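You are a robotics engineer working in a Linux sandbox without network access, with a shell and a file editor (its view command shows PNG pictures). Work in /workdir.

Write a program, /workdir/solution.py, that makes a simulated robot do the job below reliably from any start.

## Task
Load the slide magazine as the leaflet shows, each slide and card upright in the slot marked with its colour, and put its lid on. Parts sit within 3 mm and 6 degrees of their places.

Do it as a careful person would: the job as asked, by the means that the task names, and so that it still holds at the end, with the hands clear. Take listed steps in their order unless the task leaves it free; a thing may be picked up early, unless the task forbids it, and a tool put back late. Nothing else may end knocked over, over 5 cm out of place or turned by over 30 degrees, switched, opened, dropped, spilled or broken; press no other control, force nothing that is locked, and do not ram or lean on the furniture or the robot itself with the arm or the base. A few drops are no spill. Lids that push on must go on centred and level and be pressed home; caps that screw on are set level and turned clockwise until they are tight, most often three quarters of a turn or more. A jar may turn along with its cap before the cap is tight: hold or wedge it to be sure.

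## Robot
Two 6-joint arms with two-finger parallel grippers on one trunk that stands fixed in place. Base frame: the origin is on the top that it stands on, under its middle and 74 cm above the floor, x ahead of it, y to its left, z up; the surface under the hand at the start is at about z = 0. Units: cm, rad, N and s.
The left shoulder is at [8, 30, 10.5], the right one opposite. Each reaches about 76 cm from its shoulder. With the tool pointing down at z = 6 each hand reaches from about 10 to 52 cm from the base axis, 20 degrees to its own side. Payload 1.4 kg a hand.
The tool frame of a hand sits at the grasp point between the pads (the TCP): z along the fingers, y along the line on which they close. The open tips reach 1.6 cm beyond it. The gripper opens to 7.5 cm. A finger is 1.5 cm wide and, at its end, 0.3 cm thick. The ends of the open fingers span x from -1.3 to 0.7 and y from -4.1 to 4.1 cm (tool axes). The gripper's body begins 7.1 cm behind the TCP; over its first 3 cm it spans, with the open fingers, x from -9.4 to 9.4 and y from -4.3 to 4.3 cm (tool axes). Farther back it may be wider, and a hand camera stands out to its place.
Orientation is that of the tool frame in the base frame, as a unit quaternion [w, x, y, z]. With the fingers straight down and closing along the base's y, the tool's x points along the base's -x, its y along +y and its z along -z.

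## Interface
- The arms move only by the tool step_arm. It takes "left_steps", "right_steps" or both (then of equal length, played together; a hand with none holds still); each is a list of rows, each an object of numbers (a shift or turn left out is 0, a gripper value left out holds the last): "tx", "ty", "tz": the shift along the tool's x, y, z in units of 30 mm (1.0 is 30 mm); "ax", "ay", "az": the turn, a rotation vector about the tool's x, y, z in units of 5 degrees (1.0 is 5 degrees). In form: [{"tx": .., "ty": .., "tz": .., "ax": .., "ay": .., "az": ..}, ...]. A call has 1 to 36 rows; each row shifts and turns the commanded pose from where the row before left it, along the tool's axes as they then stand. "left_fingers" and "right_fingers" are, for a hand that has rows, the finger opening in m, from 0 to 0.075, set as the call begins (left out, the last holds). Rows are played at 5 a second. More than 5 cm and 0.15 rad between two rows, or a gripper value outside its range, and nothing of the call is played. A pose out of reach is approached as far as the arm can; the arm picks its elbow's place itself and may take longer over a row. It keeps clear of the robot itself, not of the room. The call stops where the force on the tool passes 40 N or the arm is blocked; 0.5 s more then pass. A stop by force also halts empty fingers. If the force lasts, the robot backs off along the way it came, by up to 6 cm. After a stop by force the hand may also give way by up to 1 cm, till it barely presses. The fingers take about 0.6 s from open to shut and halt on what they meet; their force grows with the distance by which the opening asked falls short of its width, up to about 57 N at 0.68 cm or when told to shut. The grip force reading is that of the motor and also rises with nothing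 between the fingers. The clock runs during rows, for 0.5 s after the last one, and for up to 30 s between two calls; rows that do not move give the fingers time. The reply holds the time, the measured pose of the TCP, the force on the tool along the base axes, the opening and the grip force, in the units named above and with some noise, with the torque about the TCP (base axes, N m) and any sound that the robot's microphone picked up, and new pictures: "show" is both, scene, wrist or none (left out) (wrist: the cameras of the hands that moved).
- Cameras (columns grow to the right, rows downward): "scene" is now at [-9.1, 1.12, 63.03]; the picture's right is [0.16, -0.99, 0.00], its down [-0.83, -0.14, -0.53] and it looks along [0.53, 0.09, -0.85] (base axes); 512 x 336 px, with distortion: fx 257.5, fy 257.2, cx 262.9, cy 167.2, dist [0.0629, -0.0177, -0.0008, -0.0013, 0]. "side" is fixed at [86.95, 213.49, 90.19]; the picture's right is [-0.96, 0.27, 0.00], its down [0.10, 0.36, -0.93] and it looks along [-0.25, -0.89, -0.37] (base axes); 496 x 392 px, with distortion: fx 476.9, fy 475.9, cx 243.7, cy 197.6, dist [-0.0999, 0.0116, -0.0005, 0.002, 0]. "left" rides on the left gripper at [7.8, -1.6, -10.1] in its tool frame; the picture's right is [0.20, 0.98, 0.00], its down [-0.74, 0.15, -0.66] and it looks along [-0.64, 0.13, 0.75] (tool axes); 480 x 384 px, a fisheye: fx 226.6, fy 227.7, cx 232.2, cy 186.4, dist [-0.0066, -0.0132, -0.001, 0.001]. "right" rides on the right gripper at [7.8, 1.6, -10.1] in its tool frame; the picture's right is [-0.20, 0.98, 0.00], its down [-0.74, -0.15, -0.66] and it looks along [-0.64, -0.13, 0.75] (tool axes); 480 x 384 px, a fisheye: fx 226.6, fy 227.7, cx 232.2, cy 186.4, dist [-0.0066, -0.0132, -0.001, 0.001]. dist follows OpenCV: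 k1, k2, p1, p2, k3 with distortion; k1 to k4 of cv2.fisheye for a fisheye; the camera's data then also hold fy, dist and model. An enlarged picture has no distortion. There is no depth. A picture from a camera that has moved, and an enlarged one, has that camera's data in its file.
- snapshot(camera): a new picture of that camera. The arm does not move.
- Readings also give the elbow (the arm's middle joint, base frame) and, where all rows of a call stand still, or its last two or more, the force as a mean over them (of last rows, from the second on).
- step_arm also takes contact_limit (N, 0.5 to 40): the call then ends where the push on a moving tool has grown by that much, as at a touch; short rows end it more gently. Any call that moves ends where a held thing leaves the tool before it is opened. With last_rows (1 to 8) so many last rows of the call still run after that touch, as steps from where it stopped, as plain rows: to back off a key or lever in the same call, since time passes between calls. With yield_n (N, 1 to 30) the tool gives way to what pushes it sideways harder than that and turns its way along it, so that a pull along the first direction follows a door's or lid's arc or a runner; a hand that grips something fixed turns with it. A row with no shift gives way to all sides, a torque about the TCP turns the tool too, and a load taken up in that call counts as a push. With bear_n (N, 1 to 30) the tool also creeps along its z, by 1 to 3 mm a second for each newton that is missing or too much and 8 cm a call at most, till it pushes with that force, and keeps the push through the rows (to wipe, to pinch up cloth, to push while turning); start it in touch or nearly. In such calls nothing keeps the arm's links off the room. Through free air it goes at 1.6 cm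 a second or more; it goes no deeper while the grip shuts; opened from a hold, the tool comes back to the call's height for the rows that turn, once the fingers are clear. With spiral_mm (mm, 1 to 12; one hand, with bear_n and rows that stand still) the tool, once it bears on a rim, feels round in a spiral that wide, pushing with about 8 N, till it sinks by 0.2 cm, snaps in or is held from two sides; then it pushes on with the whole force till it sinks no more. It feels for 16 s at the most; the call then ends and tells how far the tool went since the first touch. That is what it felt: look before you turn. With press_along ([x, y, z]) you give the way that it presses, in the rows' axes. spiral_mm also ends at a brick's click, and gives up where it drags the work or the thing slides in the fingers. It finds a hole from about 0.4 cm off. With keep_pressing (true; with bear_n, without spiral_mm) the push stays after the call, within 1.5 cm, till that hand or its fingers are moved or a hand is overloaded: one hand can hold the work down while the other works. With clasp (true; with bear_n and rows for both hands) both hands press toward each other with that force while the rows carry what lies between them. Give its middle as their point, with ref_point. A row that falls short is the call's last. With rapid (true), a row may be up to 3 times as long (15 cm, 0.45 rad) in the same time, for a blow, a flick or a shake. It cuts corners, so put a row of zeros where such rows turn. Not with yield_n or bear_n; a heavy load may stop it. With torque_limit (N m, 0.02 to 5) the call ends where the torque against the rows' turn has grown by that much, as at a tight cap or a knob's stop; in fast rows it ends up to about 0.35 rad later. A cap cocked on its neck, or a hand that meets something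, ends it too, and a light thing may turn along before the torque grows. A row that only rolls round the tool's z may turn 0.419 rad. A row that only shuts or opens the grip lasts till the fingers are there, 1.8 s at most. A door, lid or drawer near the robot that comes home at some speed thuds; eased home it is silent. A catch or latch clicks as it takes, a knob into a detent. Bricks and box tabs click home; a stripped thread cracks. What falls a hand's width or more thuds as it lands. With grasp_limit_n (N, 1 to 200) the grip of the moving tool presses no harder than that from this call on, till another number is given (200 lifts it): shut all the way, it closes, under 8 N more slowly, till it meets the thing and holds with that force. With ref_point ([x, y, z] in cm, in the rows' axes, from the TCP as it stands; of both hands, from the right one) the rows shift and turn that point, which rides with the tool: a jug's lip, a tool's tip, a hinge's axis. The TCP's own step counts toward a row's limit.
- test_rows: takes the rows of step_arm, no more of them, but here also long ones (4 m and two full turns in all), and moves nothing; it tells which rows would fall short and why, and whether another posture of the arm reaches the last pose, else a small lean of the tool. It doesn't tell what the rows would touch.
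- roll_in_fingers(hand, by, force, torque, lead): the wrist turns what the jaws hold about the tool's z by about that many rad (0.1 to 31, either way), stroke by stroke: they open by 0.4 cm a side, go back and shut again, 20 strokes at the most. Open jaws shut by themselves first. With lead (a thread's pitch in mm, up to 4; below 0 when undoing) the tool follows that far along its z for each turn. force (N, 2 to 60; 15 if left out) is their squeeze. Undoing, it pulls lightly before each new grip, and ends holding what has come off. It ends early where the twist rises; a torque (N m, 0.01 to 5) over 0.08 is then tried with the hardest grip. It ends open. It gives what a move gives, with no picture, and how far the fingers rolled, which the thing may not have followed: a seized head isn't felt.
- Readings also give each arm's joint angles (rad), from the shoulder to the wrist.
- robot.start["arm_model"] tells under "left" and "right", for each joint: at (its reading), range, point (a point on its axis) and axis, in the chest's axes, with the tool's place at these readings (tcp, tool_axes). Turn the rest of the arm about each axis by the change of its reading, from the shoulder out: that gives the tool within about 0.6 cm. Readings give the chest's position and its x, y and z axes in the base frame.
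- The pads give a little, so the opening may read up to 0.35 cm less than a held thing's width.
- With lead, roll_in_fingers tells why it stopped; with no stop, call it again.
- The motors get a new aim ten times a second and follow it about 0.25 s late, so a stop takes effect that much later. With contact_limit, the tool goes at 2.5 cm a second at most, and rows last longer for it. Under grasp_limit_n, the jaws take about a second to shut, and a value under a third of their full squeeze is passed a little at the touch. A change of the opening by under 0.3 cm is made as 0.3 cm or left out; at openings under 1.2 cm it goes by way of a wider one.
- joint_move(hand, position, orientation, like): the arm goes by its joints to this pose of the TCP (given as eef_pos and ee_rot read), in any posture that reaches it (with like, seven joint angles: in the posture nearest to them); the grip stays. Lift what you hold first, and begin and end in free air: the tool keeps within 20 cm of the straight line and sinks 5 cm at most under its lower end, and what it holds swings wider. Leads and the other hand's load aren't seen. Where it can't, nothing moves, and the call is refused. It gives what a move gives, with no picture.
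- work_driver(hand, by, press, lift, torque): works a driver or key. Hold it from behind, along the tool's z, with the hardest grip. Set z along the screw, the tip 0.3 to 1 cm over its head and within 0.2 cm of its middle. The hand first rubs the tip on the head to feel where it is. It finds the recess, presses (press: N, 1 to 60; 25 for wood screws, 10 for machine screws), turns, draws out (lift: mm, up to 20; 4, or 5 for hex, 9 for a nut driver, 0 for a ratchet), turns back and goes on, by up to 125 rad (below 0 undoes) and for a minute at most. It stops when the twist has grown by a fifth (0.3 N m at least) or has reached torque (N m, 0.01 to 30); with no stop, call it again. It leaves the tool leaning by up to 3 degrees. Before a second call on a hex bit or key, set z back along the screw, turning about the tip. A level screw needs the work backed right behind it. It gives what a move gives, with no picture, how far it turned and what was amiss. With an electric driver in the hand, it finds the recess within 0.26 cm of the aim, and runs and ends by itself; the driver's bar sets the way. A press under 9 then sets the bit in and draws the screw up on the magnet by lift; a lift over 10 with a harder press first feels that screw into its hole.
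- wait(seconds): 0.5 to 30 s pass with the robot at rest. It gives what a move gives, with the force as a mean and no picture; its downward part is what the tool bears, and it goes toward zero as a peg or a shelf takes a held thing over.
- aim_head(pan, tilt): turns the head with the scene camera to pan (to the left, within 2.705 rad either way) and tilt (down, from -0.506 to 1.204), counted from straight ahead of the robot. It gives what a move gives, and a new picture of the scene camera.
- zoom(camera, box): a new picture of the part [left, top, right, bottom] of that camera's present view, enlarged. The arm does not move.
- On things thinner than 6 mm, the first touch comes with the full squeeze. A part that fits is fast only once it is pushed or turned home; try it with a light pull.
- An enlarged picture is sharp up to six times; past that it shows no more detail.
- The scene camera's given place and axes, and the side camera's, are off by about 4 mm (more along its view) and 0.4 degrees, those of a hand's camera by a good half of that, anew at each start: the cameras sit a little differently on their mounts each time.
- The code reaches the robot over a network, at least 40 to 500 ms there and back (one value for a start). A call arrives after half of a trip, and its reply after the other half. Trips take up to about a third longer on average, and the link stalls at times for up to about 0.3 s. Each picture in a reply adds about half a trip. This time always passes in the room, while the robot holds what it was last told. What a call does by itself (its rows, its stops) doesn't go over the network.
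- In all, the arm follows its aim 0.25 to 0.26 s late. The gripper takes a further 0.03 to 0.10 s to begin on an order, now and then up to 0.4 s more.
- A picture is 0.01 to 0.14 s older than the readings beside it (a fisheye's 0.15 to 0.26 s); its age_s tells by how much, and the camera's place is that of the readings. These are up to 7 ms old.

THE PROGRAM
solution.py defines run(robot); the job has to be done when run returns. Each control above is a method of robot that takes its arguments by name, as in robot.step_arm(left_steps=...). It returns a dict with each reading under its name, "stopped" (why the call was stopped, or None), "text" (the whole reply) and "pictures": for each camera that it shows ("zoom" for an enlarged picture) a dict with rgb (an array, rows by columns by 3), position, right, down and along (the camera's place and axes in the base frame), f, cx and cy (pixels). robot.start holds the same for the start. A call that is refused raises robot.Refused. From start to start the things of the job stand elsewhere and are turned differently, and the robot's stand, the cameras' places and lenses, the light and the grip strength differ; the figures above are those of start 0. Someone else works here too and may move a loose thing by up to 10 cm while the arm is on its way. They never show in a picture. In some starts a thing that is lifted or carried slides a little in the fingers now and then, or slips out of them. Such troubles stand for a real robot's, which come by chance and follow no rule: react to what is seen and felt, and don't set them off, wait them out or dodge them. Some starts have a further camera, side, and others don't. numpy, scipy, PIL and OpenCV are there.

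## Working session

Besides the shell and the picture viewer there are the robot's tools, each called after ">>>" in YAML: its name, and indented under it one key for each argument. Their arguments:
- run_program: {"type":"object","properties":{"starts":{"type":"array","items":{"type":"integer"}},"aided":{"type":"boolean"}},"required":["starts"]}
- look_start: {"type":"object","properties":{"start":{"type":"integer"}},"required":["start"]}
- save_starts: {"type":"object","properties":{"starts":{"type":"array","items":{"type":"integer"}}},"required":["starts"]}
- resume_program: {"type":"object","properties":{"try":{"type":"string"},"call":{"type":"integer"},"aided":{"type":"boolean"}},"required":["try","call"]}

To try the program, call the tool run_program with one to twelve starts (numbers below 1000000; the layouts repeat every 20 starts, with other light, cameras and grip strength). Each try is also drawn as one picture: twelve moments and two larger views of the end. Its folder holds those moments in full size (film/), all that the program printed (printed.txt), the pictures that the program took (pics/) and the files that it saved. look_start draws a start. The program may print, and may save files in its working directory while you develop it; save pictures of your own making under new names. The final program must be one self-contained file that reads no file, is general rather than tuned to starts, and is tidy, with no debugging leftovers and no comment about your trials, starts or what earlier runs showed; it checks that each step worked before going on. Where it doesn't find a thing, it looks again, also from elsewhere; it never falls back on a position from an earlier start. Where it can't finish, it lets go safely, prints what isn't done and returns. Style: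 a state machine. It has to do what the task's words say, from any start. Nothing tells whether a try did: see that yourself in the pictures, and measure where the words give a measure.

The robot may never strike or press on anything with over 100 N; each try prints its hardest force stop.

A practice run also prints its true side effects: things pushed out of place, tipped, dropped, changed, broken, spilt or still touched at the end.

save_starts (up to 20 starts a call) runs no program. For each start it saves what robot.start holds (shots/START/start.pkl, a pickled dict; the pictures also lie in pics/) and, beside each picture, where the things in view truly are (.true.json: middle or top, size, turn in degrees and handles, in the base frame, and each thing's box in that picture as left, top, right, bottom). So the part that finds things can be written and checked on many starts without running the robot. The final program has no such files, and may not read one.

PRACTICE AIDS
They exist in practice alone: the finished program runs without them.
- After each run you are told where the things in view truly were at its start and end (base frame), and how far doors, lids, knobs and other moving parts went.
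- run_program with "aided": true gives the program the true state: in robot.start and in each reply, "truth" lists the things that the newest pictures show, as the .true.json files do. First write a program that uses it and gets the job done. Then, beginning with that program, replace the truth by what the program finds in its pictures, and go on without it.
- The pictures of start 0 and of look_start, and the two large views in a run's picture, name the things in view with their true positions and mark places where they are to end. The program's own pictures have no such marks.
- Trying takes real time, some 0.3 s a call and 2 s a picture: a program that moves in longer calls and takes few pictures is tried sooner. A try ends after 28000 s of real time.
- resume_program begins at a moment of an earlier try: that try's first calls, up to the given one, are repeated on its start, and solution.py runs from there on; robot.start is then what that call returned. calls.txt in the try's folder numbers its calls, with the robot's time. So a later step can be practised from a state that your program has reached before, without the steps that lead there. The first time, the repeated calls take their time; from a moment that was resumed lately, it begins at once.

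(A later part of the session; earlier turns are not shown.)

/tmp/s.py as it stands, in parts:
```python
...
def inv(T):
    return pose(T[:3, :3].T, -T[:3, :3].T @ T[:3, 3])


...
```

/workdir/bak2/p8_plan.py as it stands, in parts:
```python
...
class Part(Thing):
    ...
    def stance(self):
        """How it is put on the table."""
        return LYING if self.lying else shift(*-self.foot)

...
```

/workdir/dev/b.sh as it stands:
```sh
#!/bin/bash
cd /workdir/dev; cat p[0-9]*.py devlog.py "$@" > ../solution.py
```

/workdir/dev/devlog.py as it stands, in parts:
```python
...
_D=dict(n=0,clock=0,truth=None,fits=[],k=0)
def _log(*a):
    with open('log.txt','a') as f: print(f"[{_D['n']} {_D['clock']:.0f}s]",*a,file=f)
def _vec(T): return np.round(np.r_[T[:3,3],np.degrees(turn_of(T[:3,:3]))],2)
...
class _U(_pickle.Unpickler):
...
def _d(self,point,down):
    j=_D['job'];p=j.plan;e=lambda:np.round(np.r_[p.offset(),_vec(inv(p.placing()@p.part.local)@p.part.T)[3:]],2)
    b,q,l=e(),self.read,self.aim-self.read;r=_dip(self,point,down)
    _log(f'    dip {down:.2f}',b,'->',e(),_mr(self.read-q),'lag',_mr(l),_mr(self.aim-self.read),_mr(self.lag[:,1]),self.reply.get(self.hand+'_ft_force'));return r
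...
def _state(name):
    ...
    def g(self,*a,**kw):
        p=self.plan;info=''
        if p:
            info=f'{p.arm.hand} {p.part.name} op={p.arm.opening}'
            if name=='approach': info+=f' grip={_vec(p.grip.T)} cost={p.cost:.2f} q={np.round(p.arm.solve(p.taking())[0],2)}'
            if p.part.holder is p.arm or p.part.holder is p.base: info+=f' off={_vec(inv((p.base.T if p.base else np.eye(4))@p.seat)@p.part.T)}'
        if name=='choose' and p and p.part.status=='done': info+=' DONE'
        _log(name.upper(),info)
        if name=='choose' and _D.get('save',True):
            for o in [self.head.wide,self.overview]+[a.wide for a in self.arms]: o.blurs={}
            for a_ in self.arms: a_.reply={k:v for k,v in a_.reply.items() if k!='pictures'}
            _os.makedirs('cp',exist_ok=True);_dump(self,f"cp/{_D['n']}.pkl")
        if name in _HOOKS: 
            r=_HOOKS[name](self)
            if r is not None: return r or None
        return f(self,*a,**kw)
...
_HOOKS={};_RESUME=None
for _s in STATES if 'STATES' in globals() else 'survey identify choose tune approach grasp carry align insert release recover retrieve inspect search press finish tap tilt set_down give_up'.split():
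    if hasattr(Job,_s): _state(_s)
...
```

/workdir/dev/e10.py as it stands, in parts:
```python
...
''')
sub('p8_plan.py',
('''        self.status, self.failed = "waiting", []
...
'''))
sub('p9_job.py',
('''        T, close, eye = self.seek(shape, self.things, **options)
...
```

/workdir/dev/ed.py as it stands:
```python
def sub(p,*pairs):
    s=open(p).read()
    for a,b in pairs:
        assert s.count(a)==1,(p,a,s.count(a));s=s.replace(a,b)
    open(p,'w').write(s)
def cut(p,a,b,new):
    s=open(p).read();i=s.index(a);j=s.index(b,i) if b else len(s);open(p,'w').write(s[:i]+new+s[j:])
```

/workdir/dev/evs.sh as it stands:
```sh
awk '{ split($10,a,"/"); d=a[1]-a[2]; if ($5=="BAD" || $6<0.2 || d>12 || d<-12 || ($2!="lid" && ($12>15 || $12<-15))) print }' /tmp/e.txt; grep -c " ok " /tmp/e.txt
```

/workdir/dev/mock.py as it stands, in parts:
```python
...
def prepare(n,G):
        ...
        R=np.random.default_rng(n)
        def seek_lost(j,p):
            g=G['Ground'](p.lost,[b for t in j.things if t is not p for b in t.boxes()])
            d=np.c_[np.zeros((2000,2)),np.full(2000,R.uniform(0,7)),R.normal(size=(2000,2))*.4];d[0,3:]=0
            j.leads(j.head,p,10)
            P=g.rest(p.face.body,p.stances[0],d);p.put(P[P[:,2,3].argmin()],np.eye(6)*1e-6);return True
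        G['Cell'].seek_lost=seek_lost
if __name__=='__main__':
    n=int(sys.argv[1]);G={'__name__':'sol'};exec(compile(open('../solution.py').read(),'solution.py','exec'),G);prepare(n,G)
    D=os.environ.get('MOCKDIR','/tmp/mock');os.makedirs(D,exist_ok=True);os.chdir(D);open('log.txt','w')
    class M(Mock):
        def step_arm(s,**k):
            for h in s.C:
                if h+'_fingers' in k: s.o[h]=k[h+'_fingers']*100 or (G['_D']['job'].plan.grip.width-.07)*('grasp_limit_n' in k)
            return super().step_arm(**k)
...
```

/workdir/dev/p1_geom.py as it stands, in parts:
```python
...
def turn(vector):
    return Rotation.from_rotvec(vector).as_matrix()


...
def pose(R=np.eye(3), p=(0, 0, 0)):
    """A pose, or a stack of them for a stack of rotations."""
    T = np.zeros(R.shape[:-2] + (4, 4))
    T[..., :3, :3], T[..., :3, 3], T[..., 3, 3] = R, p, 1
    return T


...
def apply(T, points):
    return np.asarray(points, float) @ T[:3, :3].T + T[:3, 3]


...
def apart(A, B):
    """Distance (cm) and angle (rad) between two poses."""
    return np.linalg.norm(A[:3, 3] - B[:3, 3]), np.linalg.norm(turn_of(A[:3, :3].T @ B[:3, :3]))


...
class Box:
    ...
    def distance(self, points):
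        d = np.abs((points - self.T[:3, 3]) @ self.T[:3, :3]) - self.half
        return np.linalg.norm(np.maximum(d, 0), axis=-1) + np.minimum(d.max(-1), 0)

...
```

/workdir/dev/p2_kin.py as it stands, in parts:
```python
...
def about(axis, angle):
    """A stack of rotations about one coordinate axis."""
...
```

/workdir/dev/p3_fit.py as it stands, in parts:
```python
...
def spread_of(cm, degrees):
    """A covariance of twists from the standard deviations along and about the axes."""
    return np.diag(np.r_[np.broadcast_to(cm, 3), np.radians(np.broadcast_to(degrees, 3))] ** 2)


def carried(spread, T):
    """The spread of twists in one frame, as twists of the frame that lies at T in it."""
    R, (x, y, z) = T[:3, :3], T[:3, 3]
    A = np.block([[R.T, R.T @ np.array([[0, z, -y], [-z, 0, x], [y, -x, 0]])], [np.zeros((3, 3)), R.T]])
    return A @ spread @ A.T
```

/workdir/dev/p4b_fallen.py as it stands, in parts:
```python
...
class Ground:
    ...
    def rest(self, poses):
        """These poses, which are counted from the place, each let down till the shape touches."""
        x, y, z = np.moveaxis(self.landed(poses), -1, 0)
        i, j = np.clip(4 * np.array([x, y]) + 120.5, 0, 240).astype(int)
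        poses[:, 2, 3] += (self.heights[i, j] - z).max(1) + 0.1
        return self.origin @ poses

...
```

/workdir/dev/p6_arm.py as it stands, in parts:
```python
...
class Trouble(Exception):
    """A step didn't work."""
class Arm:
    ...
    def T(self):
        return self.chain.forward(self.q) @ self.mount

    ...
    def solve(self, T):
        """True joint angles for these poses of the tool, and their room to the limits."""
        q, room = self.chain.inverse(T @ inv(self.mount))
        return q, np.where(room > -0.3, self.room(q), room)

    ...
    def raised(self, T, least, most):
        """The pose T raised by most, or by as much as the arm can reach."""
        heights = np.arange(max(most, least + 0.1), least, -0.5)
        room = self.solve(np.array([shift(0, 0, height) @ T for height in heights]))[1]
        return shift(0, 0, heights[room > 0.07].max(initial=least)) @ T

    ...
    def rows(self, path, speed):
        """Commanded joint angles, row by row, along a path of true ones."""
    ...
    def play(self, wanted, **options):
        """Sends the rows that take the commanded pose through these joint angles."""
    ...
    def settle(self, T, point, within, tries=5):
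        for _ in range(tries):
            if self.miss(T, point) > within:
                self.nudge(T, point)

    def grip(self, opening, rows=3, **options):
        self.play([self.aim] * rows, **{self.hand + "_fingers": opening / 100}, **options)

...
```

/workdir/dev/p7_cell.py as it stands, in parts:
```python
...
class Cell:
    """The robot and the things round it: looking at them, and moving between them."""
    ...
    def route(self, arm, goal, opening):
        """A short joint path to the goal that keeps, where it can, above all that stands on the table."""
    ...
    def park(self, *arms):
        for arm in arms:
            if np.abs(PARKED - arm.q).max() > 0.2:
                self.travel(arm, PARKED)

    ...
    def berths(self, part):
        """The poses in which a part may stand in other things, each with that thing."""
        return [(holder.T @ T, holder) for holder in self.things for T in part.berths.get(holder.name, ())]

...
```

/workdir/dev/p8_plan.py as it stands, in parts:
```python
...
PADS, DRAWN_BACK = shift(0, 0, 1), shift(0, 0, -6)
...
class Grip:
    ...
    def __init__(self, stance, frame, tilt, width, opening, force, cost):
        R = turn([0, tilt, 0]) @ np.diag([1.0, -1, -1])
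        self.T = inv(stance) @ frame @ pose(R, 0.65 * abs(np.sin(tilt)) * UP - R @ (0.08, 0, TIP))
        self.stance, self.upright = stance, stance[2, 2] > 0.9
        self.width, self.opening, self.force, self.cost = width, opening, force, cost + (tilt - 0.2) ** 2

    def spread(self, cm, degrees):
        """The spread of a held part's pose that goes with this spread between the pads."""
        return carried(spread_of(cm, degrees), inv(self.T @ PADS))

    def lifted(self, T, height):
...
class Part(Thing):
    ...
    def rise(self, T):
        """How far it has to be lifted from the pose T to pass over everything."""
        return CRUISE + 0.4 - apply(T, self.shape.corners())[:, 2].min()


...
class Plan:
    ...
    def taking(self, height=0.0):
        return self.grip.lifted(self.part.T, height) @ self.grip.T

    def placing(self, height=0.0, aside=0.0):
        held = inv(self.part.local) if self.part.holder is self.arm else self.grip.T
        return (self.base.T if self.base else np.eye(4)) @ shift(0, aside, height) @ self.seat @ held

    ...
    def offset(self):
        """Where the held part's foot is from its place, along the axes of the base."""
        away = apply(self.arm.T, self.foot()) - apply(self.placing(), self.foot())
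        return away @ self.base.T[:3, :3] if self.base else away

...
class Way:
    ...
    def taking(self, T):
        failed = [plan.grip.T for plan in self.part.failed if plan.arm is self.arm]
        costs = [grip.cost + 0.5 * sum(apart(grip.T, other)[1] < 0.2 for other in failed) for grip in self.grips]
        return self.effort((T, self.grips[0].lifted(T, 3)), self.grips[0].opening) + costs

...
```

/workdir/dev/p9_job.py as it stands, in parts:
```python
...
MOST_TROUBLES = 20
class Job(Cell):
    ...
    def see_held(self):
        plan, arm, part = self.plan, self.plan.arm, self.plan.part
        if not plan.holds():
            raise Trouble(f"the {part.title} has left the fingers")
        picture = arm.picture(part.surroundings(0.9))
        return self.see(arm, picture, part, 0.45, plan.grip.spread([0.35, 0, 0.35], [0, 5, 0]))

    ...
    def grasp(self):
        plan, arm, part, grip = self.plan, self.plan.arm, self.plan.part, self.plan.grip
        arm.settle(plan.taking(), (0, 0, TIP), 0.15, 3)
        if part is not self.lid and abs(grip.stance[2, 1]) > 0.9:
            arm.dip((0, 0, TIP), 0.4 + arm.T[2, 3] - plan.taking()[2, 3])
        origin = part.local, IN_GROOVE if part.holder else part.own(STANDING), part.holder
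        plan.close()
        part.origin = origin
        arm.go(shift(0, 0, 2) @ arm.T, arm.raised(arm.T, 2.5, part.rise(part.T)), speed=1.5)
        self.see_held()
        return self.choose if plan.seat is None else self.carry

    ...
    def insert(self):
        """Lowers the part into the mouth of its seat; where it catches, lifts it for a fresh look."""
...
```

```bash
cd /workdir/dev; cat > /tmp/e.py <<'E'
import sys;sys.path.insert(0,'/workdir/dev')
from ed import *
sub('p8_plan.py',('''        self.stance, self.upright = stance, stance[2, 2] > 0.9
''','''        self.stance, self.upright, self.lying = stance, stance[2, 2] > 0.9, abs(stance[2, 1]) > 0.9
'''),('''        """The spread of a held part's pose that goes with this spread between the pads."""
        return carried(spread_of(cm, degrees), inv(self.T @ PADS))
''','''        """The spread of a held part's pose that goes with this spread between the pads; one that lay may be skew."""
        return carried(spread_of(cm, degrees) + spread_of(0, [3, 0, 0]) * self.lying, inv(self.T @ PADS))
'''))
sub('p9_job.py',("        if part is not self.lid and abs(grip.stance[2, 1]) > 0.9:\n","        if plan.grip.lying:\n"),
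('''        plan, arm, part, grip = self.plan, self.plan.arm, self.plan.part, self.plan.grip
        arm.settle(plan.taking()''','''        plan, arm, part = self.plan, self.plan.arm, self.plan.part
        arm.settle(plan.taking()'''))
cut('mock.py',"        def seek_lost(j,p):","if __name__",'''        def seek_lost(j,p):
            boxes=[b for t in j.things if t is not p for b in t.boxes()];j.park(*j.arms)
            for _ in range(50):
                pl=np.r_[p.lost[:2]+R.normal(size=2)*3,2];g=G['Ground'](pl,boxes,p.shape)
                k=int(R.random()<(.7 if p.name=='lid' else .2));st,face=p.stances[k];w=face.turns[R.integers(len(face.turns))]
                if k and p.name!='lid' and R.random()<.6:
                    B=[T for T,h in j.berths(p) if h.name=='rack' and np.linalg.norm(T[:2,3]-p.lost[:2])<2]
                    if B: return B[R.integers(len(B))]
                d=R.normal(size=(2000,3))*[.3,.3,0]*(0 if k else 1);d[0]=0
                P=g.rest(pose(turn(d)@about(2,R.uniform(0,7)))@st@w);T=P[P[:,2,3].argmin()]
                if T[2,3]<(3.5 if p.name=='lid' or not k else 2.7) and not (p.name=='lid' and not k and T[2,3]>.3) and (j.leaflet.boxes()[0].distance(T[:3,3])>5): return T
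        G['Cell'].seek_lost=seek_lost
''')
sub('mock.py',("(G['_D']['job'].plan.grip.width-.07)","((G['_D']['job'].helping or G['_D']['job'].plan).grip.width-.07)"))
sub('devlog.py',("finish tap tilt set_down give_up'","finish tap tilt set_down offer take_over'"),
("            if p.part.holder is p.arm or p.part.holder is p.base:","            if name=='offer': info+=f' taker={_vec(p.then.grip.T)} w={p.then.grip.width} up={p.then.grip.upright} at={_vec(p.seat)} cost={p.cost:.2f} q={np.round(p.arm.solve(p.placing())[0],2)} {np.round(p.then.arm.solve(p.seat@p.then.grip.T)[0],2)}'\n            elif p.seat is not None and (p.part.holder is p.arm or p.part.holder is p.base):"),
("j=_D['job'];p=j.plan;e=lambda:np.round(np.r_[p.offset(),_vec(inv(p.placing()@p.part.local)@p.part.T)[3:]],2)","j=_D['job'];p=j.plan;e=lambda:np.round(np.r_[p.offset(),_vec(inv(p.placing()@p.part.local)@p.part.T)[3:]],2) if p.seat is not None else np.round(self.T[:3,3],2)"))
E
python3 /tmp/e.py; cat > x6.py <<'E'
# practice: every chosen part is let go once on its way
_dropped={};_D['save']=True
_WHICH=globals().get('_WHICH',range(15));_LIDS=globals().get('_LIDS',3)
def _tr(p):
    key={'card':'index card','lid':'magazine lid'}.get(p.name,p.name+' slide');t=_D['truth'] or []
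    t=t['things'] if isinstance(t,dict) else t
    c=[x for x in t if x['name']==key];c.sort(key=lambda x:np.linalg.norm(np.array(x['centre'])-p.T[:3,3]))
    return (c[0]['centre'],c[0]['yaw'],c[0]['tilt']) if c else None
def _car(j):
    plan,arm,part=j.plan,j.plan.arm,j.plan.part;k=j.parts.index(part)
    if _dropped.get(k,0)>=(_LIDS if k==14 else 1) or k not in _WHICH or not plan.grip.upright: return
    if k in _dropped: _log('RESULT',part.name,'held again',j.troubles)
    _dropped[k]=_dropped.get(k,0)+1;j.troubles=0;j.vain_searches=0
    R=np.random.default_rng(k+int(abs(j.magazine.T[0,3])*100)+77*_dropped[k])
    over=plan.placing(0,part.descent[0][1] if plan.base else 0)
    path=j.route(arm,arm.solve(arm.raised(over,part.clear,part.rise(over@part.local)))[0],None)
    share=R.uniform(0,.7)**1.5
    aims=arm.rows(path,3.0);m=int(share*(len(aims)-3))
    if m: arm.play(aims[:m])
    arm.play([arm.aim+np.r_[0,0,0,R.normal(size=2)*(.2 if k==14 else .07),0]]*2)
    arm.play([arm.aim]*3,**{arm.hand+'_fingers':min(7.5,plan.grip.width+1.5)/100});arm.grip(0)
    _log('DROP',part.name,round(share,2),np.round(part.T[:3,3],1))
    raise Trouble('practice drop')
def _cho(j):
    part=next((p for p in j.parts if p.status!='done'),None)
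    if j.plan and j.plan.part.status=='done' and j.plan.part in j.things: _log('RESULT',j.plan.part.name,'OK',j.troubles,_tr(j.plan.part))
    if part and not any(a.held for a in j.arms) and (j.troubles>6 or j.vain_searches):
        _log('RESULT',part.name,'FAILED',_tr(part));part.status='done';j.things.remove(part);j.troubles=j.vain_searches=0
        j.park(*j.arms)
    elif part and j.troubles>9: j.troubles=max(j.troubles,MOST_TROUBLES-1+(j.troubles>=MOST_TROUBLES))
_ly=Cell.lay
def _ly2(self,part,T):
    _ly(self,part,T);_log('FOUND',part.name,np.round(apply(part.T,[0,0,3.6*(part.name=='lid')]),1),'up',np.round(part.T[:3,2],2),'n',np.round(part.T[:3,1],2),part.holder and part.holder.name,'snap',np.round(apart(T,part.T),2),'truth',_tr(part))
Cell.lay=_ly2
_sc=Cell.scan
def _sc2(self,part,place,radius):
    r=_sc(self,part,place,radius);_log('SCAN',np.round(place[:2]),round(radius),f'sure {r[0]:.2f}',_vec(r[1]));return r
Cell.scan=_sc2
_HOOKS.update(carry=_car,choose=_cho)
E
./b.sh x6.py; export OMP_NUM_THREADS=1; time FALL=1 MOCKDIR=/tmp/mock0 python3 mock.py 0 | tail -5; grep -v "route\|nudge\|dip" /tmp/mock0/log.txt | cut -c1-230 | head -70
```

```text
Trouble: practice drop
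Trouble: practice drop
Trouble: practice drop
Trouble: the lid doesn't go in
The magazine is loaded and its lid is on.
[4 0s] CHOOSE 
[4 0s] TUNE left brown op=7.5
[8 0s] CHOOSE left brown op=2.4
[8 0s] APPROACH left brown op=2.4 grip=[  0.6    0.     3.16 175.73   0.   -38.96] cost=0.54 q=[0.08 0.25 1.79 0.73 1.81 0.55]
[12 0s] GRASP left brown op=2.4
[18 0s] CARRY left brown op=0.22999999999999998 off=[-13.03  -6.4    6.74   0.43  -0.1  -18.75]
[22 0s] DROP brown 0.46 [46.8 22.2 17.9]
[22 0s] PRINT Trouble: practice drop
[22 0s] RECOVER left brown op=0.0 off=[ -9.41  -0.89  13.81  15.54   4.37 -13.41]
[25 0s] SEARCH left brown op=0.8999999999999999
[29 0s] RETRIEVE left brown op=0.8999999999999999
[29 0s] FOUND brown [43.3 20.1  2.2] up [-0.19  0.9  -0.39] n [0.41 0.43 0.8 ] None snap [0. 0.] truth ([44.9, 28.7, 3.3], -151.0, 0)
[29 0s] CHOOSE left brown op=0.8999999999999999
[29 0s] APPROACH left brown op=0.8999999999999999 grip=[  0.73   1.2    0.    87.75 -23.51 -23.51] cost=4.45 q=[0.05 0.52 1.59 0.92 1.18 0.28]
[33 0s] GRASP left brown op=6.6000000000000005
[39 0s] CHOOSE left brown op=4.93
[39 0s] OFFER left brown op=4.93 taker=[ -2.67   0.     2.99   0.   130.    -0.  ] w=0.3 up=True at=[ 38.92   2.98  13.05  29.31 -10.64  73.01] cost=6.18 q=[ 0.82 -0.12  2.52 -0.38  1.66 -1.78] [ 0.42  0.12  2.13 -0.23  0.61 -0.1 
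[45 0s] TAKE_OVER left brown op=4.93 off=[ 0.21  0.11  0.21 -0.56 -0.03  0.49]
[56 0s] CHOOSE right brown op=0.22999999999999998
[57 0s] TUNE right brown op=0.22999999999999998 off=[-10.02  -6.26   9.29  20.2  -20.54  27.37]
[61 0s] CHOOSE right brown op=0.22999999999999998 off=[-0.04 -1.91  9.47  0.   -0.69  0.43]
[61 0s] CARRY right brown op=0.22999999999999998 off=[-0.04 -1.91  9.47  0.   -0.69  0.43]
[64 0s] ALIGN right brown op=0.22999999999999998 off=[ 0.02  1.11  6.06 -0.06  0.36 -0.66]
[72 0s] INSERT right brown op=0.22999999999999998 off=[ 0.03 -0.03  2.68  0.12 -0.87 -0.47]
[75 0s] RELEASE right brown op=0.22999999999999998 off=[-0.09 -0.05  1.15 -0.07  0.72 -0.47]
[77 0s] INSPECT right brown op=0.8999999999999999 off=[0. 0. 0. 0. 0. 0.]
[80 0s] CHOOSE right brown op=0.8999999999999999 off=[0. 0. 0. 0. 0. 0.] DONE
[80 0s] RESULT brown OK 2 ([44.9, 28.7, 3.3], -151.0, 0)
[81 0s] APPROACH left grey op=6.6000000000000005 grip=[  0.85   0.     3.13 171.67   0.   -54.13] cost=0.89 q=[0.1  0.65 1.21 0.75 1.9  0.51]
[85 0s] GRASP left grey op=2.4
[88 0s] CARRY left grey op=0.22999999999999998 off=[-22.39   4.32   6.69   0.46   0.1  -18.31]
[92 0s] DROP grey 0.1 [60.2 28.3 12.6]
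[92 0s] PRINT Trouble: practice drop
[92 0s] RECOVER left grey op=0.0 off=[-23.06   5.61   8.51   3.67   4.18 -17.03]
[95 0s] SEARCH left grey op=0.8999999999999999
[99 0s] RETRIEVE left grey op=0.8999999999999999
[99 0s] FOUND grey [61.4 27.1  1.8] up [-0.16  0.73  0.66] n [ 0.15 -0.64  0.75] None snap [0. 0.] truth ([58.6, 28.8, 4.5], -151.0, 0)
[99 0s] CHOOSE left grey op=0.8999999999999999
[99 0s] PRINT Trouble: the grey slide can't be brought to its place
[99 0s] RECOVER left grey op=0.8999999999999999
[100 0s] SEARCH left grey op=0.8999999999999999
[104 0s] RETRIEVE left grey op=0.8999999999999999
[104 0s] FOUND grey [62.9 34.8  3.3] up [ 1.   -0.02 -0.06] n [0.06 0.51 0.86] None snap [0. 0.] truth ([58.6, 28.8, 4.5], -151.0, 0)
[104 0s] CHOOSE left grey op=0.8999999999999999
[104 0s] APPROACH left grey op=0.8999999999999999 grip=[-3.13  0.   -2.35  0.   55.    0.  ] cost=1.39 q=[ 0.23  0.85  1.31  0.28  2.51 -0.54]
[108 0s] GRASP left grey op=2.4
[112 0s] CHOOSE left grey op=0.22999999999999998
[112 0s] OFFER left grey op=0.22999999999999998 taker=[ -0.97   0.     3.09   0.   140.    -0.  ] w=0.3 up=True at=[ 28.42  -5.64  11.74  65.01  53.14 -11.66] cost=3.67 q=[ 1.4   0.16  1.88  0.49  2.44 -0.11] [0.22 0.01 2.21 0.59 
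[120 0s] TAKE_OVER left grey op=0.22999999999999998 off=[ 0.09  0.17 -0.02 -0.35  0.11 -0.14]
[128 0s] CHOOSE right grey op=0.22999999999999998
[129 0s] CARRY right grey op=0.22999999999999998 off=[-23.35  -5.5    7.61  83.56  24.27 -49.71]
[132 0s] ALIGN right grey op=0.22999999999999998 off=[ 0.17  1.32  6.9  -0.26 -0.43 -0.11]
[136 0s] INSERT right grey op=0.22999999999999998 off=[ 0.06 -0.    2.9  -0.42 -1.   -0.1 ]
[140 0s] RELEASE right grey op=0.22999999999999998 off=[-0.1  -0.03  0.94 -0.71  1.04 -0.05]
[142 0s] INSPECT right grey op=0.8999999999999999 off=[0. 0. 0. 0. 0. 0.]
[145 0s] CHOOSE right grey op=0.8999999999999999 off=[0. 0. 0. 0. 0. 0.] DONE
[145 0s] RESULT grey OK 3 ([58.6, 28.8, 4.5], -151.0, 0)
[146 0s] APPROACH left pink op=2.4 grip=[  0.6    0.     3.16 175.73   0.   -38.96] cost=0.82 q=[0.16 0.53 1.36 0.91 1.84 0.62]
[150 0s] GRASP left pink op=2.4
[153 0s] CARRY left pink op=0.22999999999999998 off=[-14.77   2.46   6.64  -0.02   0.09 -18.01]
[156 0s] DROP pink 0.05 [50.8 23.7 10.5]
[156 0s] PRINT Trouble: practice drop
[156 0s] RECOVER left pink op=0.0 off=[-13.31   2.65   6.41   1.36  -3.55 -19.27]
[159 0s] SEARCH left pink op=0.8999999999999999
[163 0s] RETRIEVE left pink op=0.8999999999999999
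[163 0s] FOUND pink [51.  24.6  4.5] up [ 0.87  0.48 -0.  ] n [ 0.48 -0.87  0.  ] rack snap [0. 0.] truth ([51.6, 24.9, 4.5], -151.0, 0)
[163 0s] CHOOSE left pink op=0.8999999999999999
[163 0s] APPROACH left pink op=0.8999999999999999 grip=[   3.16    0.     -0.6    96.71   -0.   -151.81] cost=0.28 q=[0.17 0.5  1.39 0.9  1.84 0.63]
[167 0s] GRASP left pink op=2.4
[170 0s] CHOOSE left pink op=0.22999999999999998
real	2m38.161s
user	1m49.819s
sys	0m0.318s
```

```bash
cd /workdir/dev; ls -la; wc -l p[0-9]*.py; bash evs.sh 2>&1 | tail -30; ps aux | grep python | head
```

```text
total 580
drwxr-xr-x  2 agent agent  4096 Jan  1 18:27 .
drwxr-xr-x 10 agent agent  4096 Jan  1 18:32 ..
-rw-r--r--  1 agent agent  1139 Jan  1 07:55 al.py
-rwxr-xr-x  1 agent agent    76 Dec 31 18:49 b.sh
-rw-r--r--  1 agent agent   776 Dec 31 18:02 c1.py
-rw-r--r--  1 agent agent  1418 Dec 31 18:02 c2.py
-rw-r--r--  1 agent agent   371 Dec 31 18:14 c3.py
-rw-r--r--  1 agent agent  1740 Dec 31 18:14 c4.py
-rw-r--r--  1 agent agent   838 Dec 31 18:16 c5.py
-rw-r--r--  1 agent agent  1621 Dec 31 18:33 calib.py
-rw-r--r--  1 agent agent   983 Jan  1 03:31 col.py
-rw-r--r--  1 agent agent   622 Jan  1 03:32 col2.py
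-rw-r--r--  1 agent agent   889 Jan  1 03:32 col3.py
-rw-r--r--  1 agent agent   725 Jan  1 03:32 col4.py
-rw-r--r--  1 agent agent  1875 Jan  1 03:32 col5.py
-rw-r--r--  1 agent agent  1140 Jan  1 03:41 col6.py
-rw-r--r--  1 agent agent  2390 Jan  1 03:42 col7.py
-rw-r--r--  1 agent agent   326 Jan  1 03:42 col8.py
-rw-r--r--  1 agent agent   243 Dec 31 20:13 cp.py
-rw-r--r--  1 agent agent   592 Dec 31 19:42 dbg1.py
-rw-r--r--  1 agent agent  1292 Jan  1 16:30 dd.py
-rw-r--r--  1 agent agent  6204 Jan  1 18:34 devlog.py
-rw-r--r--  1 agent agent  1240 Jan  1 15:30 drops.py
-rw-r--r--  1 agent agent  1040 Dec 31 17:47 e1.py
-rw-r--r--  1 agent agent  9814 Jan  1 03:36 e10.py
-rw-r--r--  1 agent agent  3228 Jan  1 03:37 e11.py
-rw-r--r--  1 agent agent  1313 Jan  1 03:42 e12.py
-rw-r--r--  1 agent agent  2316 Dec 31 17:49 e2.py
-rw-r--r--  1 agent agent  2745 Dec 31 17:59 e3.py
-rw-r--r--  1 agent agent  5461 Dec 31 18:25 e4.py
-rw-r--r--  1 agent agent  1120 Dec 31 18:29 e5.py
-rw-r--r--  1 agent agent   644 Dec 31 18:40 e6.py
-rw-r--r--  1 agent agent  1064 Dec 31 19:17 e7.py
-rw-r--r--  1 agent agent  1136 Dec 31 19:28 e8.py
-rw-r--r--  1 agent agent   605 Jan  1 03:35 e9.py
-rw-r--r--  1 agent agent   271 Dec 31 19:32 ed.py
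-rw-r--r--  1 agent agent  1467 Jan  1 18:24 ev.py
-rw-r--r--  1 agent agent  1027 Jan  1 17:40 ev2.py
-rw-r--r--  1 agent agent  1438 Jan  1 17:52 ev3.py
-rw-r--r--  1 agent agent   486 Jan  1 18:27 ev4.py
-rwxr-xr-x  1 agent agent   190 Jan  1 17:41 eva.sh
-rw-r--r--  1 agent agent   165 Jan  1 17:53 evs.sh
-rw-r--r--  1 agent agent   593 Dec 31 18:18 f1.py
-rw-r--r--  1 agent agent  1267 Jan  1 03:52 faces.py
-rw-r--r--  1 agent agent  1084 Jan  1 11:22 feas.py
-rw-r--r--  1 agent agent  2683 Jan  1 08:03 fuzz.py
-rw-r--r--  1 agent agent  2140 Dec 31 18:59 fv.py
-rw-r--r--  1 agent agent  4704 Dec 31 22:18 held.py
-rw-r--r--  1 agent agent  1038 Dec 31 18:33 k1.py
-rw-r--r--  1 agent agent  1818 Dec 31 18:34 k2.py
-rw-r--r--  1 agent agent  1808 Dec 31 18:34 k3.py
-rw-r--r--  1 agent agent  1132 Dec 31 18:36 k4.py
-rw-r--r--  1 agent agent   565 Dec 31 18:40 k5.py
-rw-r--r--  1 agent agent  1268 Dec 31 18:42 k6.py
-rw-r--r--  1 agent agent  2099 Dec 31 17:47 kin0.py
-rw-r--r--  1 agent agent  1097 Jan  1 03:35 lab.py
-rw-r--r--  1 agent agent  1148 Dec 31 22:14 lib.py
-rw-r--r--  1 agent agent  2308 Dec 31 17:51 m1.py
-rw-r--r--  1 agent agent  3093 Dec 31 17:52 m2.py
-rw-r--r--  1 agent agent  1002 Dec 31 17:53 m3.py
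-rw-r--r--  1 agent agent   527 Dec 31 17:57 m4.py
-rw-r--r--  1 agent agent   602 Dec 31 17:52 mT.pkl
-rw-r--r--  1 agent agent  1948 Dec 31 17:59 magT.pkl
-rwxr-xr-x  1 agent agent   682 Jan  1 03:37 mall.sh
-rw-r--r--  1 agent agent  2726 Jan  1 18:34 mock.py
-rw-r--r--  1 agent agent  1505 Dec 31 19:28 mock0.py
-rw-r--r--  1 agent agent   801 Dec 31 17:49 mont.py
-rw-r--r--  1 agent agent   957 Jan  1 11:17 mv.py
-rw-r--r--  1 agent agent  1287 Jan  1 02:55 neg.py
-rw-r--r--  1 agent agent 12382 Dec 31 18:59 old_p3.txt
-rw-r--r--  1 agent agent  2946 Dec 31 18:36 old_p4.txt
-rw-r--r--  1 agent agent  9150 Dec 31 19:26 old_p9.txt
-rw-r--r--  1 agent agent  8140 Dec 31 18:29 out.pkl
-rw-r--r--  1 agent agent   479 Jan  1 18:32 p0_head.py
-rw-r--r--  1 agent agent  7403 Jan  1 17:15 p1_geom.py
-rw-r--r--  1 agent agent  5711 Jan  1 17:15 p2_kin.py
-rw-r--r--  1 agent agent 14718 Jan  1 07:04 p3_fit.py
-rw-r--r--  1 agent agent  9184 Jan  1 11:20 p4_kit.py
-rw-r--r--  1 agent agent  9670 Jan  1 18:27 p4b_fallen.py
-rw-r--r--  1 agent agent  2991 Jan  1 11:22 p5_belief.py
-rw-r--r--  1 agent agent 14378 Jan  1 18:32 p6_arm.py
-rw-r--r--  1 agent agent 13598 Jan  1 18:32 p7_cell.py
-rw-r--r--  1 agent agent 15938 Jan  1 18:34 p8_plan.py
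-rw-r--r--  1 agent agent 15727 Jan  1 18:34 p9_job.py
-rw-r--r--  1 agent agent  1267 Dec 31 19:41 pl.py
-rw-r--r--  1 agent agent   363 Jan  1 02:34 pv.py
-rw-r--r--  1 agent agent  2584 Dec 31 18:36 reach.py
-rw-r--r--  1 agent agent  1133 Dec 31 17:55 reach2.py
-rw-r--r--  1 agent agent   510 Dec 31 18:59 rf.py
-rw-r--r--  1 agent agent  1152 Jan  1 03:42 rf2.py
-rw-r--r--  1 agent agent   663 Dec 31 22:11 same.py
-rw-r--r--  1 agent agent  1738 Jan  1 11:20 sc.py
-rw-r--r--  1 agent agent   331 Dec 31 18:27 sh.py
-rw-r--r--  1 agent agent  1153 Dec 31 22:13 sharp.py
-rwxr-xr-x  1 agent agent   267 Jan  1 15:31 show.sh
-rw-r--r--  1 agent agent  1013 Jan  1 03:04 slips.py
-rw-r--r--  1 agent agent  1670 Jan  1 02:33 sm.py
-rw-r--r--  1 agent agent  2085 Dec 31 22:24 stats.py
-rw-r--r--  1 agent agent  1412 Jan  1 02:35 sv.py
-rw-r--r--  1 agent agent   590 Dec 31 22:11 t.py
-rw-r--r--  1 agent agent   535 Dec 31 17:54 t1.py
-rw-r--r--  1 agent agent   348 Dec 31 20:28 t2.py
-rw-r--r--  1 agent agent   351 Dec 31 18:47 t3.py
-rw-r--r--  1 agent agent   334 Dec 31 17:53 truth.py
-rw-r--r--  1 agent agent   646 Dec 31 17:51 util.py
-rw-r--r--  1 agent agent  1044 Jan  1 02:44 wides.py
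-rw-r--r--  1 agent agent   876 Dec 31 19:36 x1.py
-rw-r--r--  1 agent agent   812 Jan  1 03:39 x2.py
-rw-r--r--  1 agent agent   611 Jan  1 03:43 x3.py
-rw-r--r--  1 agent agent   151 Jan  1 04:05 x4.py
-rw-r--r--  1 agent agent   770 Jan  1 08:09 x5.py
-rw-r--r--  1 agent agent  2509 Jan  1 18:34 x6.py
-rw-r--r--  1 agent agent  2371 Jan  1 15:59 x7.py
    12 p0_head.py
   194 p1_geom.py
   104 p2_kin.py
   274 p3_fit.py
   175 p4_kit.py
   169 p4b_fallen.py
    80 p5_belief.py
   292 p6_arm.py
   245 p7_cell.py
   295 p8_plan.py
   355 p9_job.py
  2195 total
415:0506 lid    far 11 ok  0.16 e=1.4 0.2 tilt 91/90 dyaw 74 19s [np.float64(0.04), np.float64(0.16)]
415:0541 lid    far 17 BAD 0.07 e=15.1 -0.4 tilt 100/124 dyaw 31 16s [np.float64(0.04), np.float64(0.07)]
13
agent     4742  0.0  0.0   4320  2644 ?        S    18:41   0:00 grep python
```

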